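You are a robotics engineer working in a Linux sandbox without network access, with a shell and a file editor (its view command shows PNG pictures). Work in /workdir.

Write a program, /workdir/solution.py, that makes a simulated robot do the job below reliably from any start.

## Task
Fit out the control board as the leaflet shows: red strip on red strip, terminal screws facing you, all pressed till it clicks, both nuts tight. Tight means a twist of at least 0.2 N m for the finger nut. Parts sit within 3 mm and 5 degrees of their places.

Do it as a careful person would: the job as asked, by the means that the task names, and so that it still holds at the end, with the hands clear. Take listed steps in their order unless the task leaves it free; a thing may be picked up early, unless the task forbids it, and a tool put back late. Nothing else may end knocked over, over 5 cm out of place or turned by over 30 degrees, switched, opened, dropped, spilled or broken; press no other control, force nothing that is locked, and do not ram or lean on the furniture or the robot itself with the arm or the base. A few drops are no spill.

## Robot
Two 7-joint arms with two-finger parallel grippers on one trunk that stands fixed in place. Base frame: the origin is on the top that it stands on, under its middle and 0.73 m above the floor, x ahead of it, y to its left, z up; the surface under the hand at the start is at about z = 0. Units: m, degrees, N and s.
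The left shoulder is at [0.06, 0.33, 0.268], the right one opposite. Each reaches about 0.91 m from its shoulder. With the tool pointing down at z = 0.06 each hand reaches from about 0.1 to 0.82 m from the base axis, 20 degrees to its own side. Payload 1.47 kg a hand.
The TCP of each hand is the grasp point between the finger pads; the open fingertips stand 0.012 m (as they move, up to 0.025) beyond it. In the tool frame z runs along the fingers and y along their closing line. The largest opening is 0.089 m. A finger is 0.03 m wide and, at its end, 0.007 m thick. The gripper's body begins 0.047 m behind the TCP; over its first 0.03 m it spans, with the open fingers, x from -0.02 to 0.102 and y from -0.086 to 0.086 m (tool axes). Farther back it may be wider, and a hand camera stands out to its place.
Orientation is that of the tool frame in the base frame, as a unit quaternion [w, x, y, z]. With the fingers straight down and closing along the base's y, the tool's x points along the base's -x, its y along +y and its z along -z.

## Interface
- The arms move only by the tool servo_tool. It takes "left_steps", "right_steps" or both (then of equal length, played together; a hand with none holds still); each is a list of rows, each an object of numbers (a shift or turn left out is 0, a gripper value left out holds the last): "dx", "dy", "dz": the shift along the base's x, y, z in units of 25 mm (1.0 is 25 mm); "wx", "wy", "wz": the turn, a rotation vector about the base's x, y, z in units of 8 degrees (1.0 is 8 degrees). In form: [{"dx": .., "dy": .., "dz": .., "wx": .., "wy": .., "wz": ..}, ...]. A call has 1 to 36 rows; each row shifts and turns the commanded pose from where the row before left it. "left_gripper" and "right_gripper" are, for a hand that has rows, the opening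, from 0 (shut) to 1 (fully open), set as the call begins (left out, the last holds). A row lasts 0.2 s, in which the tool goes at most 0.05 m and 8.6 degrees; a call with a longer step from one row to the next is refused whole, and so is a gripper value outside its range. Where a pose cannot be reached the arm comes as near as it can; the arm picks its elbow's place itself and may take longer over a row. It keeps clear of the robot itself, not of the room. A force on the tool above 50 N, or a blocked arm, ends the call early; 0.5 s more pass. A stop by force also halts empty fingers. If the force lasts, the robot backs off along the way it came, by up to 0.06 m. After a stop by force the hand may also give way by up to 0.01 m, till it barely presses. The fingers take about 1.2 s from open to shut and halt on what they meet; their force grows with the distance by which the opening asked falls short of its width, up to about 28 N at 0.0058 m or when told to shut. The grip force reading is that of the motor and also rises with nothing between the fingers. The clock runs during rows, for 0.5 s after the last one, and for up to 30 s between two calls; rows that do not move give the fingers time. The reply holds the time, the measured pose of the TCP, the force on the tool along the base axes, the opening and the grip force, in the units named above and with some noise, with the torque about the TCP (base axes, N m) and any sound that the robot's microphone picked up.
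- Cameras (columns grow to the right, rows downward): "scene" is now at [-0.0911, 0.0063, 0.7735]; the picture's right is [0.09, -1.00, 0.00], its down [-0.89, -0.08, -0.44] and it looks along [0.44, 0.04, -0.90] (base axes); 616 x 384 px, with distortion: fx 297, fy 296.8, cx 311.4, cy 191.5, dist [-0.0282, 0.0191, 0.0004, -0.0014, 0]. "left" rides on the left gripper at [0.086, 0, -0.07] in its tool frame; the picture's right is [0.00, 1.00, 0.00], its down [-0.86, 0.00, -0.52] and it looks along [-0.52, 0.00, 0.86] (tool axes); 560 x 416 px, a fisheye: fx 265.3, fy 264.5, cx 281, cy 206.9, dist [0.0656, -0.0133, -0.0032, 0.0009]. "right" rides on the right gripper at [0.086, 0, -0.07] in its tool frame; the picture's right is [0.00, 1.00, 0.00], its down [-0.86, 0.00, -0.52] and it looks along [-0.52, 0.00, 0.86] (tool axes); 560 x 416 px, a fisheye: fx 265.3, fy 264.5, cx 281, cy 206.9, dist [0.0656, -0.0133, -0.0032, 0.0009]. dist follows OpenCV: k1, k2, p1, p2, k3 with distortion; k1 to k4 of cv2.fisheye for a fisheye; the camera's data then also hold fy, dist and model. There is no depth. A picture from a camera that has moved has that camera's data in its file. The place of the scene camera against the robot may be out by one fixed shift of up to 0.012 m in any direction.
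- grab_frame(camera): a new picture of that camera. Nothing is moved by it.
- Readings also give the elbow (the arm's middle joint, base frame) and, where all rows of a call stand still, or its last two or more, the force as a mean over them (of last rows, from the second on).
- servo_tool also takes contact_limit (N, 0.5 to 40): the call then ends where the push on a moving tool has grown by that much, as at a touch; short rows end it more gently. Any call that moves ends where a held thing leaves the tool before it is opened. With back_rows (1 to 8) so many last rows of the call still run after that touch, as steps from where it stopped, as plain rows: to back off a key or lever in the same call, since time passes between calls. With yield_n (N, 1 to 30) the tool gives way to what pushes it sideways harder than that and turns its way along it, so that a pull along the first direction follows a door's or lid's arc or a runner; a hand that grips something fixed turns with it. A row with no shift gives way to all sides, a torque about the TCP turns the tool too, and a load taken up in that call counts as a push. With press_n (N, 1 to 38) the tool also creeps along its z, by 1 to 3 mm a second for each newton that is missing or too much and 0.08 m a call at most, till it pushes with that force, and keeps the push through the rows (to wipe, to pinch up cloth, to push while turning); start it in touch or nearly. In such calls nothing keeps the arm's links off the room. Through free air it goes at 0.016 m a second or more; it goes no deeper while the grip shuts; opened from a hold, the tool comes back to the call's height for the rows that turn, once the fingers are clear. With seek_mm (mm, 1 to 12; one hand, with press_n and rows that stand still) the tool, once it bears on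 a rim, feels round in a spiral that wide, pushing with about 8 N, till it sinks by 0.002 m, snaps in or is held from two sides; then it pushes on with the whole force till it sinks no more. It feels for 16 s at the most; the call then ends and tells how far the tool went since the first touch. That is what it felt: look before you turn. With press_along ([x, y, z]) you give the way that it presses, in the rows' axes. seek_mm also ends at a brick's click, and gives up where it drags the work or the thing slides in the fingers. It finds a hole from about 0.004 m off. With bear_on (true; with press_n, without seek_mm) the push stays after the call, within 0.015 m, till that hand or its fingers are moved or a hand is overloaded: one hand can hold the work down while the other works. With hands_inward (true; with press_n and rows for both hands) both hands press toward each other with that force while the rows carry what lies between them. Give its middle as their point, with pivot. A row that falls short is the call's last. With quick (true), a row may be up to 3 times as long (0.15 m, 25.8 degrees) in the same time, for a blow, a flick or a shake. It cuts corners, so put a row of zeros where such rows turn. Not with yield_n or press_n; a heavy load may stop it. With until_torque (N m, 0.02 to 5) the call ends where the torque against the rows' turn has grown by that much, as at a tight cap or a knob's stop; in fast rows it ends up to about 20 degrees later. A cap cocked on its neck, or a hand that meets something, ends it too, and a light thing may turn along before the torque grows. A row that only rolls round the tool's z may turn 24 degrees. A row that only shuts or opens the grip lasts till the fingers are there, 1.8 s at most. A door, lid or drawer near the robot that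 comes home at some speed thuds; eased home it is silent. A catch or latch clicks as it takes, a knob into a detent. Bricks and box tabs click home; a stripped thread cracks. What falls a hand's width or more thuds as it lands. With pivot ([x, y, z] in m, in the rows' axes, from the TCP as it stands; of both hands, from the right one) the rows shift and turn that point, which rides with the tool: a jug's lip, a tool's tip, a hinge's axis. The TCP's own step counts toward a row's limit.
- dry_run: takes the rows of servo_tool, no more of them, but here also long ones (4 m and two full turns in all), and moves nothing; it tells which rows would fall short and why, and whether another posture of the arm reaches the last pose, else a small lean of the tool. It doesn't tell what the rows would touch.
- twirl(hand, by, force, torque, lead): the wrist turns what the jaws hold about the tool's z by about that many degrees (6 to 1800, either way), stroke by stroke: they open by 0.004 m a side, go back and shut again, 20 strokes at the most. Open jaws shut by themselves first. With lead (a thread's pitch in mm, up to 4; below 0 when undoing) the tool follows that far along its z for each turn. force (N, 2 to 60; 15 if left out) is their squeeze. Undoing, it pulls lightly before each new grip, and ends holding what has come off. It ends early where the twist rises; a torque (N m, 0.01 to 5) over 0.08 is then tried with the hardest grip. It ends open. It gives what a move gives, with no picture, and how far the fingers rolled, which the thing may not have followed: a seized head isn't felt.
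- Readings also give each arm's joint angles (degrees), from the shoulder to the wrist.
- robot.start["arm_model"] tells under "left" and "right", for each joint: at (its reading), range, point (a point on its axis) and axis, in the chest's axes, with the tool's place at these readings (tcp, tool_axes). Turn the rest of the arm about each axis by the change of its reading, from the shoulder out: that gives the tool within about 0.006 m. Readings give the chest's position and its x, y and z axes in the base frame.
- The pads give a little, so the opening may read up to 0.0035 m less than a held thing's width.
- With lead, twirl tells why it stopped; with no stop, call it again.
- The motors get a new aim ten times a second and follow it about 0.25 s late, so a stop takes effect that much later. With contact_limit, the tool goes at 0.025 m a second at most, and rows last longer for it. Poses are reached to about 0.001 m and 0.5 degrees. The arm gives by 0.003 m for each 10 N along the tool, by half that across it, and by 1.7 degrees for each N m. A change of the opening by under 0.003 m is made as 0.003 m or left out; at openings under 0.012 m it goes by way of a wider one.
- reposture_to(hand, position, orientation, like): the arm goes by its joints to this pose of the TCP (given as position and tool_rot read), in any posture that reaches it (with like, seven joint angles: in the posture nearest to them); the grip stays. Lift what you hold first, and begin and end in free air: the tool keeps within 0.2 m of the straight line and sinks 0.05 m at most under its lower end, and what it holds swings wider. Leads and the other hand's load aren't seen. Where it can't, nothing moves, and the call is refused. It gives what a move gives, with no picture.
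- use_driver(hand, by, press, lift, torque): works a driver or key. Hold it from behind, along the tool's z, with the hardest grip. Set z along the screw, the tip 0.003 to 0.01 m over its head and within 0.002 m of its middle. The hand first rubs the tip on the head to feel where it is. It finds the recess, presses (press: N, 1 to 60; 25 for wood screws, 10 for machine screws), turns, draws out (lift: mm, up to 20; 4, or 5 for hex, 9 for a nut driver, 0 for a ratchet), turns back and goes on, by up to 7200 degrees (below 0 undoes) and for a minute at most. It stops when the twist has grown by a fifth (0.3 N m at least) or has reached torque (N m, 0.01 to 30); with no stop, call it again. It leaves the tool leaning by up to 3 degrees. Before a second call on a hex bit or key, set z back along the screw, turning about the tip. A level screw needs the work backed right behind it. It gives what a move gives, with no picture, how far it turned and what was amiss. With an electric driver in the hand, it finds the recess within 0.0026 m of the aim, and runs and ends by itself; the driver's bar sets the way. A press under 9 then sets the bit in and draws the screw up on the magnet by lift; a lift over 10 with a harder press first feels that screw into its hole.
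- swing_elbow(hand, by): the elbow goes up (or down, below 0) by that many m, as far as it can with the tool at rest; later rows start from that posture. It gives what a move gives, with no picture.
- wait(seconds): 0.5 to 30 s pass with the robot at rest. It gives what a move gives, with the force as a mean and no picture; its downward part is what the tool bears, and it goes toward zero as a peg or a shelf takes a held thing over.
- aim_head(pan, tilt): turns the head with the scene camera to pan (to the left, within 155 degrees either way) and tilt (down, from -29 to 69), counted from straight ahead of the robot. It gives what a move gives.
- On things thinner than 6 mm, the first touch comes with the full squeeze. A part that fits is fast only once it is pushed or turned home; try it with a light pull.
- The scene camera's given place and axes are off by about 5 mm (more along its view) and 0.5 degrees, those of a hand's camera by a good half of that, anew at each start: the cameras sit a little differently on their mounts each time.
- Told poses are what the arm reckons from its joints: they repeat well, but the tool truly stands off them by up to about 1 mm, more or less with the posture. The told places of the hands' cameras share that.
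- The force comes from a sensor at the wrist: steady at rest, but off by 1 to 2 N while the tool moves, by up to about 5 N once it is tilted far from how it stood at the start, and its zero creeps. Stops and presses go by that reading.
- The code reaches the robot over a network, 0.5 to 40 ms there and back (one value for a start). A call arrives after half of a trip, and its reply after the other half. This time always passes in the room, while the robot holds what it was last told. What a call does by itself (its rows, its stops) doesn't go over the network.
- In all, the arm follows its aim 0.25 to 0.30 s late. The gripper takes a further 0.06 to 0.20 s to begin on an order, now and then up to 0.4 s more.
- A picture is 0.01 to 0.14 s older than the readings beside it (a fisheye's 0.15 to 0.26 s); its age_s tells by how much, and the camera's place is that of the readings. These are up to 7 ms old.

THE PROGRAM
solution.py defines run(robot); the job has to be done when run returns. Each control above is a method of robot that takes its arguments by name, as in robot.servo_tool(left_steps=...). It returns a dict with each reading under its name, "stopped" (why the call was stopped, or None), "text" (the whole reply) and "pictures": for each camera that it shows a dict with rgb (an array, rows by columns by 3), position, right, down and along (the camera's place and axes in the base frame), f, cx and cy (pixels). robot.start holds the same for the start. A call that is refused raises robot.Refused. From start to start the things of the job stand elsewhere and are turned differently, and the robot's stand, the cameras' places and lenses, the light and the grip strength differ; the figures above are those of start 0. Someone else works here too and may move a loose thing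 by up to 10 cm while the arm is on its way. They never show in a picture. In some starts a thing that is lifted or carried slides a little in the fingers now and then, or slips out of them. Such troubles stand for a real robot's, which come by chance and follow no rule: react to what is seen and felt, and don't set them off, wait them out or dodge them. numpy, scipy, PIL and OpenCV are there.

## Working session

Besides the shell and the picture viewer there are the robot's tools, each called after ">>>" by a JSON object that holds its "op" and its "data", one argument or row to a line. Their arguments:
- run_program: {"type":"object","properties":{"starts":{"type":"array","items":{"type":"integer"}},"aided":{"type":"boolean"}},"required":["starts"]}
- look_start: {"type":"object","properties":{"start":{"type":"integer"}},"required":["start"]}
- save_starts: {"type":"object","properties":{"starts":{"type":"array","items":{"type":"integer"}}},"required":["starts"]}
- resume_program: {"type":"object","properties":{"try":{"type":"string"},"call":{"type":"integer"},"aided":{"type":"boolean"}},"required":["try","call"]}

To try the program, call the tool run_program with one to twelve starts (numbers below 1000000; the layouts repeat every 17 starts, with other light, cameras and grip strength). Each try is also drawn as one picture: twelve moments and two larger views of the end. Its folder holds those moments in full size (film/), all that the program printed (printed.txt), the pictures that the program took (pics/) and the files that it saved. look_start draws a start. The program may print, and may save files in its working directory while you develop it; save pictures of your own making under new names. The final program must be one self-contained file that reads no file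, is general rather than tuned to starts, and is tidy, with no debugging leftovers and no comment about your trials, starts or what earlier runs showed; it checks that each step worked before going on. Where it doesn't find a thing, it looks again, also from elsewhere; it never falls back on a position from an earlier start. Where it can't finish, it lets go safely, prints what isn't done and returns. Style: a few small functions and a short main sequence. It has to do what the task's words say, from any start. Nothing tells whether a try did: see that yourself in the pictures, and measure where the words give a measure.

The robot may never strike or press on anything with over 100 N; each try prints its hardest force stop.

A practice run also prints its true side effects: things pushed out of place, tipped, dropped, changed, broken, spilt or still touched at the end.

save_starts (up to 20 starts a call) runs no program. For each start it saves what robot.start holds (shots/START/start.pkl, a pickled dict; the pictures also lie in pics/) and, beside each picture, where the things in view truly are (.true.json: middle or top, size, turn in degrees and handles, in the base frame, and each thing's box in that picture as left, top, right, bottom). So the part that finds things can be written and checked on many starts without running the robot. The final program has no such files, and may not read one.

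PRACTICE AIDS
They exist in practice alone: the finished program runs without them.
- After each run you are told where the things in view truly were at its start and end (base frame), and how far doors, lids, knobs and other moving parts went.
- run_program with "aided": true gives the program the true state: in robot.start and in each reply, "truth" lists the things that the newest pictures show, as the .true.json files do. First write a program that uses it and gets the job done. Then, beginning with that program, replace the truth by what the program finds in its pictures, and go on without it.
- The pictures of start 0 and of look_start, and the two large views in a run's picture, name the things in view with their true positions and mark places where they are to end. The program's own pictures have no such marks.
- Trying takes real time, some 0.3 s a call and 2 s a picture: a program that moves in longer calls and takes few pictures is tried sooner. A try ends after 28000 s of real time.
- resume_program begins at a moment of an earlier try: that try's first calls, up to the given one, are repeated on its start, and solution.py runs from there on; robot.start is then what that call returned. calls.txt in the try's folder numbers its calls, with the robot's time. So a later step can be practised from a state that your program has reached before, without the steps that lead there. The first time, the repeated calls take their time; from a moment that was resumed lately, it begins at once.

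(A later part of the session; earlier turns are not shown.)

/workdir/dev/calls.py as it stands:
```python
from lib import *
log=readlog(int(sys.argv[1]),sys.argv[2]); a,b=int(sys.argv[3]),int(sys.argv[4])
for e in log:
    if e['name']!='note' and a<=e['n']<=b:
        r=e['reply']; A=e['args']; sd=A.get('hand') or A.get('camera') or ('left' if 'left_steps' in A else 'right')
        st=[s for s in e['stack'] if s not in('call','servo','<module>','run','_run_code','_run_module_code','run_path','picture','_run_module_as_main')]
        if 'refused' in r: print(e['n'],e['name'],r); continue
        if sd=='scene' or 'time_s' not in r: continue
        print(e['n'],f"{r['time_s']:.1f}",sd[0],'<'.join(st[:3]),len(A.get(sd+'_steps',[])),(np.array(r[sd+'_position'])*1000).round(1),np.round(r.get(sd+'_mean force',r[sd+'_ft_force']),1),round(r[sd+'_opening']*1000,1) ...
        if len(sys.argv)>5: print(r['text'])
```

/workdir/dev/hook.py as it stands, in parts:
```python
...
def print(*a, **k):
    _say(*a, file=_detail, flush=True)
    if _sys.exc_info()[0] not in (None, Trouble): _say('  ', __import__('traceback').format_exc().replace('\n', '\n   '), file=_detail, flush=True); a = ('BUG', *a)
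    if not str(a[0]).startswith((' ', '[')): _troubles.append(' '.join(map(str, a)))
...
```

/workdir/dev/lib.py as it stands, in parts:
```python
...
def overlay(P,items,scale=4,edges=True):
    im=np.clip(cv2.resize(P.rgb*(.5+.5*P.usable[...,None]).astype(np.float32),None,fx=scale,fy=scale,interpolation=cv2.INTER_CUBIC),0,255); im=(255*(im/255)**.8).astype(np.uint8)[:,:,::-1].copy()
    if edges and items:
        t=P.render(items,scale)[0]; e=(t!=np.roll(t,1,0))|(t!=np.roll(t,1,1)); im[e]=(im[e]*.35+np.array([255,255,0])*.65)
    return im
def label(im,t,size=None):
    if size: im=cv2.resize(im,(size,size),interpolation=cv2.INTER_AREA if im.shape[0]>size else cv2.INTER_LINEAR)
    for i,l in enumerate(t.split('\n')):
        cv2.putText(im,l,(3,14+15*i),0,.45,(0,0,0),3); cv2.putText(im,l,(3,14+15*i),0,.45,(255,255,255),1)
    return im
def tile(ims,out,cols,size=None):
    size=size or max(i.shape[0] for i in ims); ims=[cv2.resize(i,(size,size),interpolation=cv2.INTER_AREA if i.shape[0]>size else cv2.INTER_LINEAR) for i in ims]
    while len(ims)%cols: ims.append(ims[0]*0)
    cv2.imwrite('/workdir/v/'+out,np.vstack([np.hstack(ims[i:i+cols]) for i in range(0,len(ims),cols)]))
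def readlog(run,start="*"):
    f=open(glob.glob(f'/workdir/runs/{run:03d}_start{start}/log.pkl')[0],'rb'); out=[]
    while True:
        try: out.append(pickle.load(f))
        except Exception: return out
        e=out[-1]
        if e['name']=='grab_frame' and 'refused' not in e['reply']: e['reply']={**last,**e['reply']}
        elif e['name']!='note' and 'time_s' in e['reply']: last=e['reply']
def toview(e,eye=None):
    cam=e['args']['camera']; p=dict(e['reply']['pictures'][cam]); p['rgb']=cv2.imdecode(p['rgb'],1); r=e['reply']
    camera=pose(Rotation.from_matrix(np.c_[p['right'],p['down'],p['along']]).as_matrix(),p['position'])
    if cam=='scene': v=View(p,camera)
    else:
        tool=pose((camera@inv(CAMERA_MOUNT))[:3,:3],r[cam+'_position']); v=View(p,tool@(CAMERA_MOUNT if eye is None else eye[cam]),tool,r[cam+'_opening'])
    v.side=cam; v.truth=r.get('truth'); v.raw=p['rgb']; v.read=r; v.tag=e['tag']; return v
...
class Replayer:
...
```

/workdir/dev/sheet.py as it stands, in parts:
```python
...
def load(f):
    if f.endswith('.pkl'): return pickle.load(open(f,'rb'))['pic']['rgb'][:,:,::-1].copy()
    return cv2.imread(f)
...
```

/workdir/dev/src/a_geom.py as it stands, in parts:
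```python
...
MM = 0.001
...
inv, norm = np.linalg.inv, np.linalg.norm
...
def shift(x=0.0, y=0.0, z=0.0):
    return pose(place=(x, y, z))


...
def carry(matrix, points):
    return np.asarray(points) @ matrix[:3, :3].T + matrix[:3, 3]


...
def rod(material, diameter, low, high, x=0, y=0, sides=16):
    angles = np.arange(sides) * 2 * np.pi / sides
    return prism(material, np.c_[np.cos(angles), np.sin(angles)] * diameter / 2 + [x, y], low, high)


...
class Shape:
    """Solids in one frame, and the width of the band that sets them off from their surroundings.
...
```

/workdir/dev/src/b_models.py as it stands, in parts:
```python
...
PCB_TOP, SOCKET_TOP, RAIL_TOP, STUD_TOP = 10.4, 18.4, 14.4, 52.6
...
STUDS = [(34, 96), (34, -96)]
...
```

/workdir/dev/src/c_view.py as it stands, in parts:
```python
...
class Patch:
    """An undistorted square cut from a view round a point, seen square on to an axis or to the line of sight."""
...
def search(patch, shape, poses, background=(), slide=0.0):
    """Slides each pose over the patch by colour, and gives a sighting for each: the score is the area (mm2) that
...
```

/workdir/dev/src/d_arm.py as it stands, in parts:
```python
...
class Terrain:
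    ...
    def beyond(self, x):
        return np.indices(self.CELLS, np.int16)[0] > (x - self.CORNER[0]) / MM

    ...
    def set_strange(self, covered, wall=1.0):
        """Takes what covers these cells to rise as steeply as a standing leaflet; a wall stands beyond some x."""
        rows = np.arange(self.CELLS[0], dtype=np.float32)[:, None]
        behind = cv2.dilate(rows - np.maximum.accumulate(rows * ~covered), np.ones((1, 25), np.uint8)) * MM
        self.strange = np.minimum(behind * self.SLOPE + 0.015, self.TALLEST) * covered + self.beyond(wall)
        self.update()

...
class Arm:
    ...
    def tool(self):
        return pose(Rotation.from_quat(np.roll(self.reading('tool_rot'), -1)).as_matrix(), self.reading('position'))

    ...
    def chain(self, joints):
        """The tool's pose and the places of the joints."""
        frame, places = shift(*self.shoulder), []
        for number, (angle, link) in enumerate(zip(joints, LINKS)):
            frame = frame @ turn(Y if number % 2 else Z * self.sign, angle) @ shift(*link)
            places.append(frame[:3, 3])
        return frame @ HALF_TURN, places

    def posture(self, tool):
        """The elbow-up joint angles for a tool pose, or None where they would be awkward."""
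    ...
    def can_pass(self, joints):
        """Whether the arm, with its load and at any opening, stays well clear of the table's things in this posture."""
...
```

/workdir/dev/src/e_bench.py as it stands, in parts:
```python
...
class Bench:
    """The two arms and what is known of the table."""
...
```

```bash
cd /workdir/dev; export OMP_NUM_THREADS=1 OPENBLAS_NUM_THREADS=1; cat > t_z1.py <<'E'
from lib import *
log=readlog(26,24)
for e in log:
    if e['name']!='note' and e['n'] in (1270,1271,1272,1273,1280,1281,1284,1285,1286,1287,1290,1306,1307,1309,1310,1311,1312,1313):
        r=e['reply']; print(e['n'],e['name'],r['left_joint angles'],r['left_position'],{k:np.round(v,3) for k,v in e['args'].items() if k in('like','position')})
        if e['n'] in (1310,): print(r['text'])
log=readlog(26,29)
b=Bench(Replayer(log,3,10**9)); b.terrain.set_strange(b.terrain.beyond(0.39)); a=b.arms[1]
print(a.joints,a.posture(a.tool),a.parked)
for lv in (0.34,.38,.45,.52):
    up=shift(z=lv-a.tool[2,3])@a.tool; ov=shift(z=lv-.33)@a.home
    f,l=a.posture(up),a.posture(ov); print(lv,f,l)
    if f is not None and l is not None: print([(a.can_pass(j),round(a.chain(j)[0][2,3],3)) for j in np.linspace(f,l,8)])
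print([(a.can_pass(j),round(a.chain(j)[0][2,3],3)) for j in np.linspace(a.joints,a.parked,12)])
E
python3 t_z1.py
```

```text
1270 servo_tool [49.9, 32.1, 1.3, 89.3, 15.6, 71.9, 44.5] [0.363, -0.1377, 0.1259] {}
1271 reposture_to [54.1, 24.5, 2.2, 103.1, -1.3, 52.5, -30.0] [0.3751, -0.1374, 0.1186] {'position': array([ 0.375, -0.138,  0.118]), 'like': array([ 56.008,  24.486,   0.   , 103.098,   0.   ,  52.415, -30.813])}
1272 servo_tool [54.1, 24.6, 2.2, 103.0, -1.2, 52.5, -29.9] [0.3751, -0.1373, 0.1184] {}
1273 grab_frame [54.1, 24.6, 2.2, 103.0, -1.2, 52.5, -29.9] [0.3751, -0.1373, 0.1184] {}
1280 servo_tool [55.5, 28.5, 2.1, 96.0, 1.8, 53.9, -63.2] [0.3746, -0.1748, 0.126] {}
1281 grab_frame [55.5, 28.5, 2.1, 96.0, 1.8, 53.9, -63.2] [0.3746, -0.1748, 0.126] {}
1284 servo_tool [55.2, 32.3, 2.5, 98.3, 1.5, 47.8, -63.3] [0.3748, -0.1742, 0.0789] {}
1285 servo_tool [55.1, 33.3, 2.6, 98.4, 1.4, 46.8, -63.2] [0.3746, -0.1747, 0.07] {}
1286 servo_tool [39.7, 38.3, 22.3, 92.4, -15.1, 54.9, -148.8] [0.375, -0.1758, 0.0695] {}
1287 servo_tool [39.8, 38.4, 22.3, 92.2, -15.0, 55.1, -148.7] [0.375, -0.1759, 0.0697] {}
1290 twirl [26.0, 43.8, 41.1, 91.0, -30.4, 59.6, -140.3] [0.3751, -0.1765, 0.075] {}
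1306 twirl [67.4, 35.6, -11.7, 92.6, 9.1, 54.9, 144.8] [0.3752, -0.1757, 0.0803] {}
1307 servo_tool [107.6, 75.8, -88.1, 87.4, 77.0, 91.7, 175.3] [0.3761, -0.1755, 0.1] {}
1309 servo_tool [107.5, 75.4, -88.3, 86.9, 76.6, 92.0, 175.6] [0.3758, -0.1766, 0.1044] {}
1310 reposture_to [88.0, 31.6, -58.2, 122.5, 57.6, 57.4, 63.4] [0.4221, 0.0194, 0.0606] {'position': array([0.353, 0.052, 0.034]), 'like': array([ 75.856,  28.059, -42.812, 122.901,  39.284,  64.663,  41.899])}
time_s: 3161.3
left_position: [0.4221, 0.0194, 0.0606]
left_tool_rot: [0.056, 0.808, 0.566, -0.154]
left_ft_force: [4.0, -0.2, 2.1]
left_wrist_torque: [-0.19, 0.17, 0.06]
left_opening: 0.0256
left_grip_force: 27.7
left_joint angles: [88.0, 31.6, -58.2, 122.5, 57.6, 57.4, 63.4]
left_elbow: [0.1111, 0.1547, 0.5028]
right_position: [0.2699, -0.58, 0.3301]
right_tool_rot: [0.001, 0.907, -0.422, 0.0]
right_ft_force: [-1.3, -1.2, 0.6]
right_wrist_torque: [0.18, -0.19, -0.04]
right_opening: 0.0883
right_grip_force: 0.1
right_joint angles: [-50.4, -29.8, 0.4, 127.9, 0.1, 81.7, -0.2]
right_elbow: [-0.0039, -0.2534, 0.5481]
chest position: [0.0001, 0.0001, 0.268]
chest axes: [[1.0, 0.0001, 0.0], [-0.0001, 1.0, 0.0], [0.0, 0.0, 1.0]]
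head pan, tilt: [0.0, 60.1]
stops so far: 1, the hardest at 79 N
stopped (left hand): the force on the tool passed its limit at 79 N (the readings are from after the stop); the commanded pose is now the measured one
1311 servo_tool [92.5, 25.5, -63.6, 121.8, 49.5, 60.5, 69.4] [0.4197, 0.0195, 0.1068] {}
1312 servo_tool [92.6, 25.1, -63.9, 122.0, 49.7, 59.9, 69.5] [0.4225, 0.0192, 0.1093] {}
1313 reposture_to [46.8, -16.7, 2.2, 155.7, -3.1, 41.1, 84.4] [0.2793, 0.0901, 0.1095] {'position': array([0.279, 0.089, 0.109]), 'like': array([ 49.036, -16.591,   0.   , 155.601,  -4.184,  41.115,  85.325])}
[ -83.5   43.2  110.8  101.1  -40.    95.7 -150.8] None [-49.97  -29.688   0.    127.79   -0.     81.898   0.03 ]
0.34 None [-49.97  -29.5     0.    126.016  -0.     83.484   0.03 ]
0.38 None [-49.97  -28.23    0.    118.478   0.     89.752   0.03 ]
0.45 None [-49.97  -24.062   0.    103.306   0.    100.755   0.03 ]
0.52 None [-49.97  -17.046   0.     84.384   0.    112.662   0.03 ]
[(np.True_, np.float64(0.34)), (np.False_, np.float64(0.288)), (np.False_, np.float64(0.249)), (np.False_, np.float64(0.223)), (np.False_, np.float64(0.21)), (np.False_, np.float64(0.21)), (np.False_, np.float64(0.219)), (np.False_, np.float64(0.237)), (np.False_, np.float64(0.259)), (np.True_, np.float64(0.283)), (np.True_, np.float64(0.307)), (np.True_, np.float64(0.33))]
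```

```bash
cd /workdir/dev; sed -n '/\[s5\]/,$p' ../runs/026_start20/detail.txt | cut -c1-170; echo; sed -n '/\[s3\]/,/\[s4\]/p' ../runs/026_start28/detail.txt | cut -c1-170; python3 -c "
import pickle
s=pickle.load(open('/workdir/shots/0/start.pkl','rb'))
print([j['range'] for j in s['arm_model']['left']['joints']] if 'joints' in s['arm_model']['left'] else s['arm_model']['left'])"
```

```text
[s5] call 721 t=1495 real=2508 cpu=512
   study 730 finger nut [226. -89.  17.] views 2 []
   study 736 finger nut [217. -74.  17.] views 2 []
   study 742 finger nut [208. -35.  17.] views 2 []
   study 745 finger nut [223. 289.   7.] views 1 [('finger', 491, 0.83), ('finger', 431, 0.82), ('finger', 412, 0.84)]
   take 748 finger nut [226. 289.   7.] left move pitch -22
   DROP 754 finger nut [268. 239.  53.]
finger nut: the finger nut has left the left hand
   study 794 finger nut [284. 273.   7.] views 1 [('finger', 578, 0.85), ('finger', 525, 0.82), ('finger', 499, 0.83)]
   take 800 finger nut [284. 272.   7.] right fit pitch 0
   track 808 [ 0.3  0.7 -0. ] match 0.73
   enter 808 right ok pecks 1 [0.9 0.1 4.4] tool[0.5 0.1] F[1. 2. 1.] o25.7
   finish 811 FAIL calls 6 [-0.9 -4.6  8.4] tool[ 0.3 -3.9] F[-2.  2.  1.] o0.0
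finger nut: the finger nut has left the right hand
   study 860 finger nut [415. 222.   7.] views 2 [('finger', 881, 0.81), ('finger', 778, 0.82), ('finger', 755, 0.82)]
finger nut: the right hand finds no clear way
   study 898 finger nut [415. 222.   7.] views 1 [('finger', 534, 0.89), ('finger', 477, 0.91), ('finger', 468, 0.87)]
finger nut: the right hand finds no clear way
   study 911 finger nut [414. 220.   7.] views 2 [('finger', 889, 0.81), ('finger', 747, 0.78), ('finger', 745, 0.8)]
   take 916 finger nut [415. 221.   7.] left move pitch 12
   study 936 finger nut [340. 180.   7.] views 1 [('finger', 573, 0.84), ('finger', 536, 0.83), ('finger', 534, 0.86)]
   take 940 finger nut [340. 180.   6.] right fit pitch 0
   track 948 [ 0.4  0.3 -0.2] match 0.72
   enter 948 right FAIL pecks 21 [-1.7  0.3 10.4] tool[ 0.1 -2.1] F[-2.  2.  0.] o25.7
finger nut: the finger nut does not go into its place
   study 1024 finger nut [325. 135.   7.] views 2 [('finger', 964, 0.84), ('finger', 922, 0.85), ('finger', 877, 0.85)]
   take 1029 finger nut [324. 135.   6.] right fit pitch 0
   track 1037 [ 0.1 -0.6  0.1] match 0.7
   enter 1037 right FAIL pecks 21 [-0.9 -0.1 11.7] tool[-1.  -0.2] F[-2.  1.  1.] o26.0
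finger nut: the finger nut does not go into its place
   study 1110 finger nut [295. 135.   7.] views 1 [('finger', 552, 0.89), ('finger', 491, 0.88), ('finger', 473, 0.91)]
   take 1113 finger nut [293. 134.   7.] right fit pitch 0
   track 1121 [-0.5  0.   0.2] match 0.69
   enter 1121 right FAIL pecks 21 [-1.   0.9 13.8] tool[-1.1 -0.7] F[-2.  2.  0.] o26.0
finger nut: the finger nut does not go into its place
GAVE UP 7 attempts at the finger nut have failed
[s6] call 1192 t=2437 real=4075 cpu=751
   study 1195 finger nut [310. 180.   7.] views 1 [('finger', 563, 0.85), ('finger', 460, 0.85), ('finger', 454, 0.82)]
   take 1199 finger nut [309. 181.   7.] right fit pitch 0
   track 1207 [-0.7  0.1 -0.2] match 0.76
   DROP 1208 finger nut [ 265. -126.  102.]
finger nut: TEST drop
   study 1248 finger nut [ 194. -187.    7.] views 1 [('finger', 491, 0.83), ('finger', 464, 0.81), ('finger', 394, 0.79)]
   take 1254 finger nut [ 191. -189.    7.] left pass pitch -12
finger nut: the left fingers shut to 13.9 mm, not to 25.7 mm
   study 1264 finger nut [ 191. -189.    7.] views 1 [('finger', 582, 0.85), ('finger', 514, 0.81), ('finger', 479, 0.82)]
   drag 1267 finger nut [ 191. -189.    7.] left
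   study 1277 finger nut [ 211. -178.    7.] views 1 [('finger', 464, 0.85), ('finger', 375, 0.8), ('finger', 243, 0.7)]
   take 1283 finger nut [ 221. -173.    7.] left pass pitch 0
finger nut: the hands find no place to meet
   study 1330 finger nut [296. 136.   7.] views 1 [('finger', 595, 0.86), ('finger', 490, 0.83), ('finger', 417, 0.79)]
   take 1334 finger nut [295. 135.   7.] right pass pitch 0
   gauge 1348 right [ 0.  -1.2 -0.3  0.7 -0.6 -0.4]
finger nut: too little of the finger nut stands out of the fingers
   study 1362 finger nut [295. 135.   7.] views 1 [('finger', 607, 0.86), ('finger', 502, 0.83), ('finger', 426, 0.79)]
   take 1366 finger nut [295. 135.   7.] right pass pitch 0
   gauge 1379 right [ 1.1 -0.8 -2.2  0.6  2.8  0.2]
finger nut: too little of the finger nut stands out of the fingers
   study 1393 finger nut [295. 135.   7.] views 1 [('finger', 606, 0.87), ('finger', 507, 0.84), ('finger', 430, 0.8)]
   take 1397 finger nut [295. 134.   7.] right pass pitch 0
finger nut: the left hand fell short: out of reach
   study 1434 finger nut [280. 135.   7.] views 1 [('finger', 593, 0.86), ('finger', 496, 0.82), ('finger', 405, 0.79)]
   take 1438 finger nut [279. 137.   7.] right pass pitch 0
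   gauge 1450 right [-1.6 -0.7  0.1  0.9  1.9  0.6]
   gauge 1457 left [-0.6 -0.  -1.4 -0.   1.7 -0. ]
   track 1465 [-0.  -0.9  0.2] match 0.76
   enter 1465 left ok pecks 1 [-0.1  0.8  6.6] tool[-0.6 -0.6] F[-0.  5.  5.] o25.7
   finish 1468 ok calls 12 [0.5 2.  1.3] tool[-2.1  0.4] F[ 1.  0. -0.] o38.8
[END] calls 1485 real 5182 cpu 914

[s3] call 379 t=654 real=1090 cpu=166
   study 382 pillar [456.  48.   7.] views 1 [('pillar', 414, 0.79), ('pillar', 212, 0.68), ('pillar', 212, 0.68)]
   take 387 pillar [453.  47.  13.] right fit pitch 0
   DROP 394 pillar [420.  -8. 114.]
pillar: TEST drop
   study 445 pillar [322.  42.  17.] views 4 [('pillar', 1514, 0.8), ('pillar', 1512, 0.8)]
   take 449 pillar [322.  41.  17.] left pass pitch 0
pillar: the left fingers shut to 0.0 mm, not to 14.0 mm
   study 469 pillar [322.  41.  17.] views 4 [('pillar', 2020, 0.86), ('pillar', 2011, 0.87)]
   take 473 pillar [321.  40.  17.] right pass pitch 0
pillar: the right fingers shut to 0.0 mm, not to 14.0 mm
   study 526 pillar [324.  41.  17.] views 4 [('pillar', 1627, 0.83), ('pillar', 1626, 0.83)]
pillar: the pictures of the pillar do not agree
   study 560 pillar [323.  41.  17.] views 4 [('pillar', 1489, 0.74), ('pillar', 1481, 0.74), ('pillar', 686, 0.62)]
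   take 565 pillar [323.  41.  17.] right pass pitch 0
pillar: the right fingers shut to 0.0 mm, not to 14.0 mm
   study 576 pillar [ 251. -460.    7.] views 1 []
   study 579 pillar [ 335. -427.    7.] views 1 []
   study 582 pillar [ 318. -441.    7.] views 1 []
   study 585 pillar [ 348. -447.    7.] views 1 []
   study 624 pillar [ 347. -449.    7.] views 2 []
   study 630 pillar [ 337. -427.    7.] views 2 []
   study 636 pillar [ 322. -452.    7.] views 2 []
   study 642 pillar [ 239. -434.    7.] views 2 []
   study 645 pillar [129. 109.  13.] views 1 [('gold d', 402, 0.63), ('gold d', 345, 0.51), ('gold d', 144, 0.46)]
   study 651 pillar [ 265. -449.    7.] views 2 []
   study 657 pillar [ 260. -428.    7.] views 2 []
   study 663 pillar [ 240. -451.    7.] views 2 []
   study 701 pillar [ 328. -427.    7.] views 3 [('pillar', 638, 0.47), ('pillar', 623, 0.47)]
   drag 704 pillar [ 336. -426.    7.] right
   study 712 pillar [ 336. -404.    7.] views 1 []
   study 715 pillar [ 344. -452.    7.] views 1 []
   study 718 pillar [129. 108.  13.] views 1 [('gold d', 413, 0.63), ('gold d', 346, 0.49), ('gold d', 143, 0.45)]
   study 721 pillar [ 244. -455.    7.] views 1 []
   study 760 pillar [ 336. -386.    7.] views 2 []
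   study 766 pillar [ 239. -433.    7.] views 2 []
   study 772 pillar [ 264. -448.    7.] views 2 []
   study 778 pillar [ 255. -457.    7.] views 2 []
   study 781 pillar [128. 110.  13.] views 1 [('gold d', 404, 0.63), ('gold d', 343, 0.51), ('gold d', 150, 0.47)]
   study 784 pillar [ 480. -293.    7.] views 1 [('10 A f', 429, 0.89), ('10 A f', 275, 0.73), ('10 A f', 120, 0.36)]
   study 801 pillar [321.  41.  17.] views 4 [('pillar', 1735, 0.83), ('pillar', 1734, 0.83)]
   take 805 pillar [322.  41.  17.] left pass pitch 0
pillar: the left fingers shut to 0.0 mm, not to 14.0 mm
   study 815 pillar [ 351. -402.    7.] views 1 []
   study 818 pillar [ 324. -414.    7.] views 1 []
   study 860 pillar [ 334. -386.    7.] views 3 [('pillar', 706, 0.5), ('pillar', 704, 0.5)]
   take 864 pillar [ 345. -388.    7.] right pass pitch 0
pillar: the fingers met something on their way to the pillar
GAVE UP 7 attempts at the pillar have failed
[s4] call 869 t=1767 real=3014 cpu=659
{'at': [-63.71, -17.38, 39.17, 112.27, 11.0, 81.54, 152.55], 'range': [[-175.0, 175.0], [-116.0, 118.0], [-175.0, 175.0], [-3.0, 181.0], [-175.0, 175.0], [-95.0, 178.0], [-175.0, 175.0]], 'point': [[0.06, 0.33, 0.0], [0.06, 0.33, 0.0], [0.0212, 0.2515, 0.2797], [0.0682, 0.2717, 0.2918], [0.3855, 0.4201, 0.3166], [0.3855, 0.4201, 0.3166], [0.4529, 0.4551, 0.2196]], 'axis': [[0.0, 0.0, -1.0], [-0.8965, 0.443, 0.0], [0.1323, 0.2678, -0.9543], [-0.4281, 0.8838, 0.1887], [-0.8775, -0.4565, 0.1473], [-0.4615, 0.8871, 0.0], [0.0002, 0.0001, 1.0]], 'slides': [False, False, False, False, False, False, False], 'tcp': [0.4528, 0.4551, 0.0698], 'tool_axes': [[-1.0, -0.0007, 0.0002], [-0.0007, 1.0, -0.0001], [-0.0002, -0.0001, -1.0]]}
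```

```bash
cd /workdir/dev; export OMP_NUM_THREADS=1 OPENBLAS_NUM_THREADS=1; python3 calls.py 26 28 449 454;python3 calls.py 26 28 474 477; python3 calls.py 26 20 808 818;  cat > t_z2.py <<'E'
from lib import *
ims=[]
def show(run,st,ns,name):
    log=readlog(run,st); eye=[e for e in log if e['name']=='note' and e['what']=='prepared'][0]['data']['eyes']
    for n,pt in ns:
        e=[e for e in log if e['name']=='grab_frame' and e['n']<=n][-1]; v=toview(e,eye); pt=np.array(pt)*MM
        T=[t for t in v.truth or [] if norm(np.array(t['centre'])-pt)<.015]
        print(n,[(t['name'],np.round(t['centre'],4),t.get('yaw'),t.get('size'),{k:t[k] for k in t if k not in('name','centre','yaw','size','box')}) for t in T])
        ims.append(label(overlay(Patch(v,pt,.035),[],3),f'{st}:{n}',300))
show(26,28,[(445,(322,42,17)),(449,(322,42,17)),(473,(322,42,17))],'')
show(26,20,[(748,(226,289,7)),(794,(284,273,7)),(800,(284,273,7)),(860,(415,222,7)),(936,(340,180,7)),(940,(340,180,7)),(1195,(310,180,7)),(1248,(194,-187,7))],'')
show(26,24,[(1269,(375,-138,51))],'')
tile(ims,'z2.png',4,300)
E
python3 t_z2.py
```

```text
449 800.2 l look<aim<fetch 0 [321.6  56.6  84.7] [ 0.   0.2 -0.9] 48.6  
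450 805.8 l move<glide<take 3 [321.2  57.1  72.5] [-0.3  0.4 -0.6] 25.8  
451 808.1 l move<feel_to<take 9 [321.4  56.8  44.8] [-0.1  0.4 -0.4] 25.8  
452 809.2 l set_opening<squeeze<take 1 [323.   55.9  47.8] [-0.4  0.9  1.3] 0.0  
453 810.9 l set_opening<retreating<__exit__ 1 [322.9  56.   47.9] [-0.4  0.5 -0.2] 25.8  
454 813.9 l move<retreating<__exit__ 12 [321.1  57.   84.1] [-0.2  0.6 -0.5] 25.8  
474 888.7 r move<glide<take 3 [320.4  23.7  73. ] [ 0.3  0.6 -0.6] 25.5  
475 891.0 r move<feel_to<take 9 [320.7  24.3  44.8] [0.4 0.5 0.1] 25.5  
476 892.5 r set_opening<squeeze<take 1 [321.5  24.7  47.2] [ 0.5 -0.3  2.8] 0.0  
477 894.3 r set_opening<retreating<__exit__ 1 [321.5  24.7  47.3] [0.  0.2 0.3] 25.8  
808 1747.2 r look<track_board<g 0 [276.2  64.9 124.9] [-1.6  1.7  0.4] 25.7  
809 1750.6 r move<feel_to<enter 9 [275.8  65.6  85.4] [-1.8  1.8  0.3] 25.7  
810 1751.6 r move<glide<enter 2 [275.8  65.5  83.3] [-1.7  1.6  0.3] 25.7  
811 1753.8 r move<enter<g 8 [276.9  66.2  77.7] [0.7 1.8 0.7] 25.7  
812 1755.6 r press<screw_home<g 6 [277.2  66.7  74.7] [-0.9  1.1  3.4] 25.7  
813 1757.6 r screw_home<g<fit_part 7 [274.4  63.8  74.7] [-4.5 -2.9  2.3] 25.7  
814 1759.0 r press<screw_home<g 4 [274.6  63.2  75.6] [-3.5 -0.1  0.7] 25.7  
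815 1760.2 r set_opening<screw_home<g 1 [275.2  63.8  75.4] [-2.5  1.2  0.6] 34.0  
816 1761.4 r move<screw_home<g 3 [275.2  63.8  75.4] [-1.7  1.7  0.4] 34.0  
817 1805.6 r twirl<screw_home<g 0 [272.4  58.6  81.3] [-2.   0.9  1. ] 0.0 the grip shut on nothing 
818 1810.8 r move<retreating<__exit__ 23 [276.5  65.  126. ] [-2.   1.8  0.7] 0.0  
445 [('bridge pillar', array([0.322, 0.041, 0.017]), -180.0, [0.014, 0.014, 0.026], {'tilt': 90, 'foot_top_z': [0.007, 0.027]})]
449 [('bridge pillar', array([0.322, 0.041, 0.017]), -180.0, [0.014, 0.014, 0.026], {'tilt': 90, 'foot_top_z': [0.007, 0.027]})]
473 [('bridge pillar', array([0.322, 0.041, 0.017]), -180.0, [0.014, 0.014, 0.026], {'tilt': 90, 'foot_top_z': [0.008, 0.026]})]
748 []
794 []
800 []
860 []
936 [('finger nut', array([0.34 , 0.18 , 0.007]), -60.0, [0.026, 0.026, 0.013], {'tilt': 0, 'foot_top_z': [0.0, 0.013]})]
940 [('finger nut', array([0.34 , 0.18 , 0.007]), -60.0, [0.026, 0.026, 0.013], {'tilt': 0, 'foot_top_z': [0.0, 0.013]})]
1195 [('finger nut', array([0.309, 0.181, 0.007]), -78.0, [0.026, 0.026, 0.013], {'tilt': 0, 'foot_top_z': [0.0, 0.013]})]
1248 []
1269 []
```

View /workdir/v/z2.png

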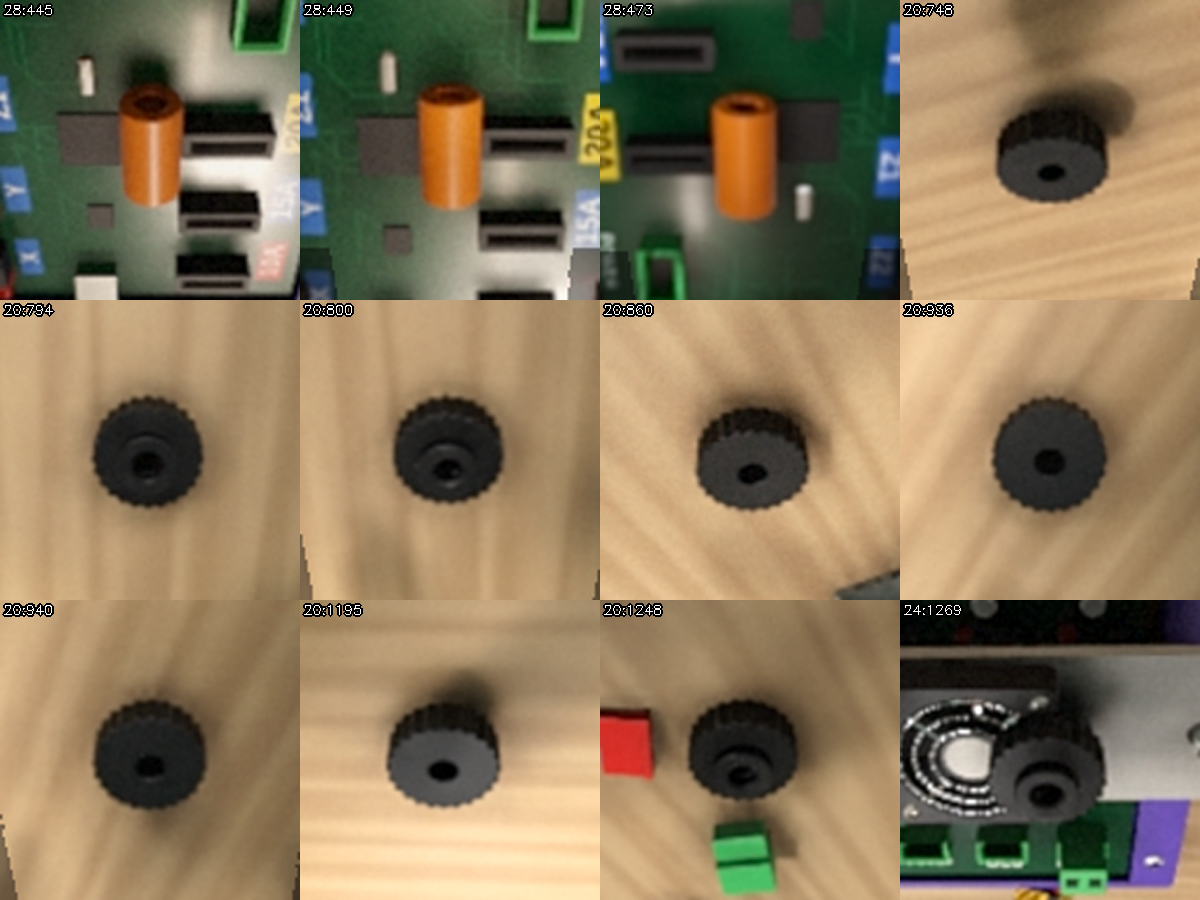

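```bash
cd /workdir/dev; export OMP_NUM_THREADS=1 OPENBLAS_NUM_THREADS=1; python3 calls.py 26 20 944 975; sed -n '/\[s2\]/,/\[s5\]/p' ../runs/026_start20/detail.txt | cut -c1-170; cat > t_z2.py <<'E'
from lib import *
ims=[]
log=readlog(26,20); eye=[e for e in log if e['name']=='note' and e['what']=='prepared'][0]['data']['eyes']
for n in (808,948,1037,1121,1207,1465):
    e=[e for e in log if e['name']=='grab_frame' and e['n']<=n][-1]; v=toview(e,eye)
    nb=[x for x in log if x['name']=='note' and x['what']=='board' and x['n']==n][0]['data']; board=nb['pose']
    pt=carry(board,(.034,.096 if n<1200 else -.096,.05))
    print(n,[(t['name'],np.round(t['centre'],4),t.get('yaw'),t.get('tilt')) for t in v.truth if 'bridge' in t['name'] or 'nut' in t['name'] or 'board' in t['name']],pt)
    ims.append(label(overlay(Patch(v,pt,.05,past_fingers=False),[(Shape([rod('metal',5.4,44,STUD_TOP,*s) for s in STUDS]),board)],3),f'{n}',400))
tile(ims,'z2.png',3,400)
E
python3 t_z2.py
```

```text
944 2049.3 r move<take<take 4 [340.7 180.1  38.1] [-2.   1.3  0.2] 26.0  
945 2050.7 r move<glide<take 4 [340.5 180.6  73.8] [-2.3  1.3  0.2] 26.0  
946 2052.1 r swing_to<_swing_to<travel 0 [274.9  67.  125.1] [-1.9  1.3  0.3] 26.0  
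947 2053.5 r move<glide<travel 4 [274.6  66.7 124.8] [-2.1  1.4  0.4] 26.0  
948 2053.5 r look<track_board<g 0 [274.6  66.7 124.8] [-2.1  1.4  0.4] 26.0  
949 2056.7 r move<feel_to<enter 9 [275.8  67.1  85.8] [-2.5  1.3  1.9] 26.0  
950 2057.7 r move<glide<enter 2 [276.1  67.4  85.6] [-2.8  0.6  4.7] 26.0  
951 2058.7 r move<glide<enter 2 [276.1  67.4  85.4] [-1.8 -0.6  9.6] 26.0  
952 2061.1 r move<enter<g 9 [275.7  68.3  82.5] [-2.3 -2.  17.9] 25.7  
953 2062.3 r move<glide<enter 3 [274.2  66.8  82.8] [-1.4  2.7  5.8] 25.7  
954 2063.3 r move<glide<enter 2 [273.7  66.6  82.8] [-0.7  1.5  5.8] 25.7  
955 2065.5 r move<enter<g 8 [274.   67.2  82.4] [-2.7 -2.9 16.2] 25.7  
956 2066.7 r move<glide<enter 3 [273.4  66.4  82.6] [-1.7  2.1  4.2] 25.7  
957 2067.5 r move<glide<enter 1 [272.9  65.9  82.7] [-2.3  1.   3.2] 25.7  
958 2068.5 r move<glide<enter 2 [275.2  66.9  83.5] [-2.3  1.4  0.2] 25.7  
959 2070.7 r move<enter<g 8 [276.1  68.2  82.5] [-3.1 -0.8  9.7] 25.7  
960 2071.9 r move<glide<enter 3 [275.7  66.6  83.2] [-2.2  1.6  0.4] 25.7  
961 2072.8 r move<glide<enter 2 [274.8  65.8  83.6] [-2.3  1.6  0.4] 25.7  
962 2075.1 r move<enter<g 8 [275.6  67.   82.3] [-2.8 -1.   9.7] 25.7  
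963 2076.3 r move<glide<enter 3 [273.9  65.6  83.5] [-2.3  1.5  0.1] 25.7  
964 2077.2 r move<glide<enter 2 [275.2  68.   83.5] [-2.2  1.7  0.3] 25.7  
965 2079.4 r move<enter<g 8 [275.4  68.9  82.4] [-2.4 -0.1  7.7] 25.7  
966 2080.7 r move<glide<enter 3 [274.9  67.7  83.5] [-2.5  2.   0.3] 25.7  
967 2081.7 r move<glide<enter 2 [274.1  65.7  83.7] [-2.2  1.8  0.1] 25.7  
968 2083.8 r move<enter<g 8 [275.   67.2  82.4] [-3.  -0.6  9.6] 25.7  
969 2085.0 r move<glide<enter 3 [273.5  65.9  83.6] [-2.4  1.6  0.5] 25.7  
970 2086.0 r move<glide<enter 2 [273.4  68.1  83.5] [-2.5  1.6  0.3] 25.7  
971 2088.2 r move<enter<g 8 [274.6  69.4  82.4] [-3.4 -0.5  9.1] 25.7  
972 2089.4 r move<glide<enter 3 [274.3  67.8  83.5] [-2.4  1.8  0.2] 25.7  
973 2090.4 r move<glide<enter 2 [274.4  67.1  83.6] [-2.4  1.7  0.5] 25.7  
974 2092.6 r move<enter<g 8 [275.4  68.3  82.5] [-3.3 -0.7  9. ] 25.7  
975 2093.8 r move<glide<enter 3 [274.6  66.6  83.6] [-2.4  1.6  0.5] 25.7  
[s2] call 431 t=872 real=1415 cpu=240
   study 434 pillar [137. -48.  13.] views 1 [('pillar', 382, 0.64), ('pillar', 193, 0.54), ('pillar', 192, 0.54)]
   take 437 pillar [135. -50.  13.] left move pitch -22
   study 452 pillar [280. 330.  13.] views 1 [('pillar', 420, 0.76), ('pillar', 283, 0.69), ('pillar', 283, 0.69)]
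   take 458 pillar [280. 329.  13.] right fit pitch 0
   track 466 [ 1.7 -1.  -0.5] match 0.79
   enter 466 right ok pecks 1 [ 0.4  0.1 34.2] tool[0.1 0.6] F[-0.  1.  1.] o13.9
   finish 469 ok calls 3 [-0.2 -0.6 -0.1] tool[-0.5  0.4] F[-1.  2.  1.] o13.9
[s3] call 474 t=956 real=1551 cpu=263
   study 477 pillar [354.  98.  13.] views 1 [('pillar', 457, 0.87), ('pillar', 193, 0.75), ('pillar', 191, 0.75)]
   take 482 pillar [353.  99.  13.] right fit pitch 0
   DROP 489 pillar [324. -24.  95.]
pillar: TEST drop
   study 536 pillar [334. -36.   7.] views 3 [('pillar', 1165, 0.84), ('pillar', 1164, 0.84)]
   take 544 pillar [333. -35.   8.] right pass pitch 12
pillar: the right fingers shut to 0.0 mm, not to 14.0 mm
   study 564 pillar [333. -35.   8.] views 3 [('pillar', 1311, 0.94), ('pillar', 1311, 0.94), ('pillar', 512, 0.73)]
   take 574 pillar [335. -34.   8.] right pass pitch 0
   gauge 586 right [-0.8  0.3 -0.   0.   2.5  1. ]
   gauge 593 left [ 0.1  0.  -0.2  0.  -0.4  0. ]
   track 599 [-0.4  0.2  0.4] match 0.79
   enter 599 left ok pecks 1 [ 0.   0.5 34.2] tool[-0.2 -0.1] F[ 1.  0. -0.] o13.9
   finish 602 ok calls 3 [0.  0.3 0.1] tool[-0.3 -0. ] F[ 1. -2.  1.] o13.9
[s4] call 607 t=1212 real=1957 cpu=333
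   study 610 fan bridge [249. 174.   7.] views 1 [('fan br', 8264, 0.83), ('fan br', 3154, 0.71)]
   take 616 fan bridge [249. 172.   8.] right fit pitch 0
   track 624 [ 1.8  0.2 -0.3] match 0.81
   DROP 625 fan bridge [269. -36.  99.]
fan bridge: TEST drop
   study 668 fan bridge [219. -41.  17.] views 2 [('fan br', 23096, 0.78), ('fan br', 2398, 0.63)]
   take 672 fan bridge [216. -34.  31.] right pass pitch -12
   gauge 702 right [-0.6 -1.4 -0.4  0.2  0.2 -0.6]
   gauge 709 left [-0.9 -0.   0.4  0.   0.2  0. ]
   track 713 [-0.9 -0.9  0.1] match 0.79
   enter 713 left ok pecks 1 [0.8 0.5 7.4] tool[-0.5 -0.8] F[1. 0. 0.] o39.9
   finish 716 ok calls 3 [ 1.   1.2 -1.6] tool[-1.2 -1. ] F[0. 0. 0.] o39.9
[s5] call 721 t=1495 real=2508 cpu=512
808 [('bridge pillar', array([0.274, 0.067, 0.027]), -164.0, 0), ('bridge pillar', array([ 0.274, -0.126,  0.027]), 124.0, 180), ('fan bridge', array([ 0.274, -0.03 ,  0.047]), 90.0, 0)] [0.274 0.066 0.05 ]
948 [('bridge pillar', array([0.274, 0.066, 0.027]), -164.0, 0), ('bridge pillar', array([ 0.274, -0.126,  0.027]), 124.0, 180), ('fan bridge', array([ 0.274, -0.031,  0.047]), 91.0, 0)] [0.274 0.066 0.05 ]
1037 [('bridge pillar', array([0.273, 0.066, 0.027]), -164.0, 0), ('bridge pillar', array([ 0.274, -0.126,  0.027]), 124.0, 180), ('fan bridge', array([ 0.274, -0.031,  0.047]), 91.0, 0)] [0.274 0.066 0.05 ]
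1121 [('bridge pillar', array([0.274, 0.066, 0.027]), -164.0, 0), ('bridge pillar', array([ 0.274, -0.126,  0.027]), 124.0, 180), ('fan bridge', array([ 0.274, -0.031,  0.047]), 90.0, 0)] [0.274 0.066 0.05 ]
1207 [('bridge pillar', array([0.273, 0.066, 0.027]), -164.0, 0), ('bridge pillar', array([ 0.274, -0.126,  0.027]), 124.0, 180), ('fan bridge', array([ 0.273, -0.031,  0.047]), 90.0, 0)] [ 0.274 -0.126  0.05 ]
1465 [('bridge pillar', array([0.273, 0.066, 0.027]), -164.0, 0), ('bridge pillar', array([ 0.274, -0.126,  0.027]), 124.0, 180), ('fan bridge', array([ 0.273, -0.031,  0.047]), 90.0, 0)] [ 0.274 -0.127  0.05 ]
```

View /workdir/v/z2.png

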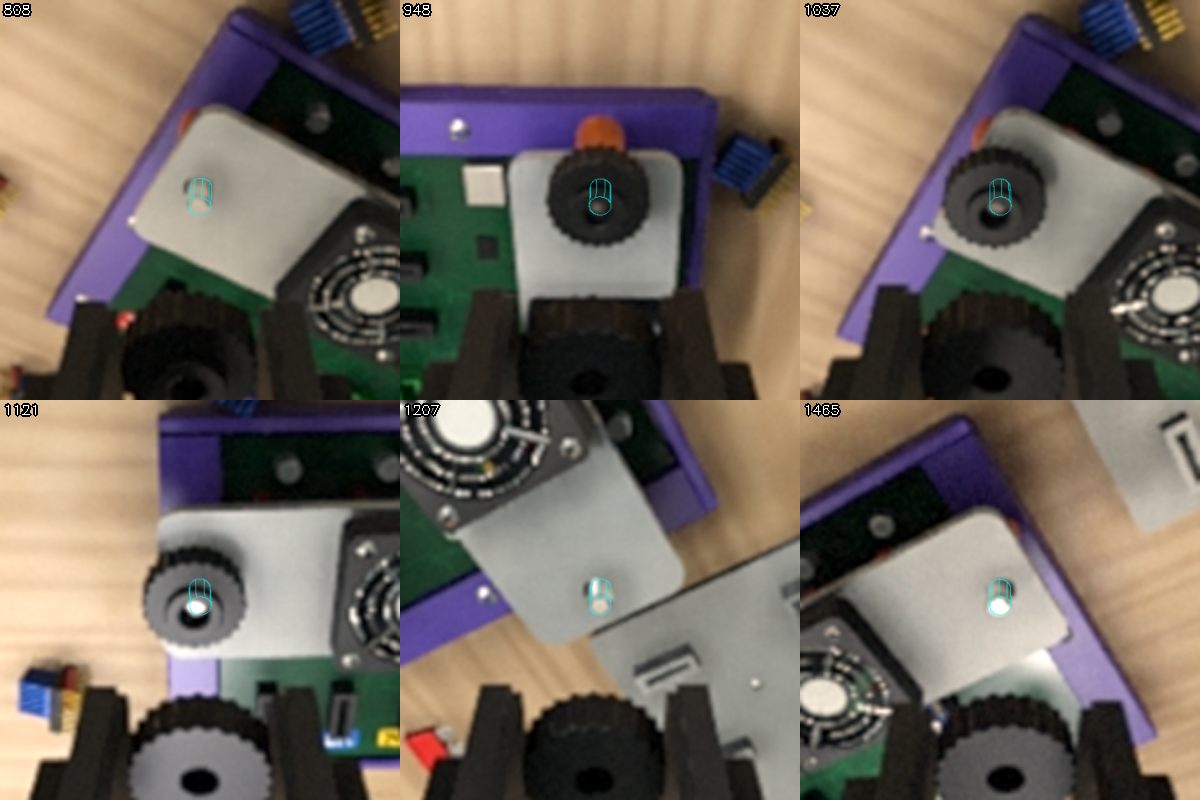

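```bash
cd /workdir/dev; export OMP_NUM_THREADS=1 OPENBLAS_NUM_THREADS=1; cat > t_z3.py <<'E'
from lib import *
import re
cases=[]
for d in sorted(glob.glob('/workdir/runs/02[2-6]_start*')):
    run,st=int(d.split('/')[-1][:3]),d.split('start')[-1]
    L=[l for l in open(d+'/detail.txt') if re.match(r'   take \d+ finger nut',l)]
    if not L: continue
    log=readlog(run,st); eye=[e for e in log if e['name']=='note' and e['what']=='prepared']
    if not eye: continue
    eye=eye[0]['data']['eyes']; fr=[e for e in log if e['name']=='grab_frame']
    for l in L:
        n=int(l.split()[1]); pt=np.array(re.search(r'\[(.*)\]',l)[1].split(),float)*MM
        if pt[2]>.009: continue
        ims=[e for e in fr if e['n']<=n][-2:]
        cases.append(dict(id=f'{run}:{st}:{n}',pt=pt,frames=[{**e,'reply':{k:v for k,v in e['reply'].items() if k!='truth'}} for e in ims],eye=eye,purpose=l.split()[-3]))
    del log
pickle.dump(cases,open('/workdir/v/nutcases.pkl','wb')); print(len(cases))
ims=[label(overlay(Patch(toview(c['frames'][0],c['eye']),c['pt'],.022),[],3),f"{i} {c['purpose']}",120) for i,c in enumerate(cases)]
tile(ims,'z3.png',12,120)
E
python3 t_z3.py
```

```text
109
```

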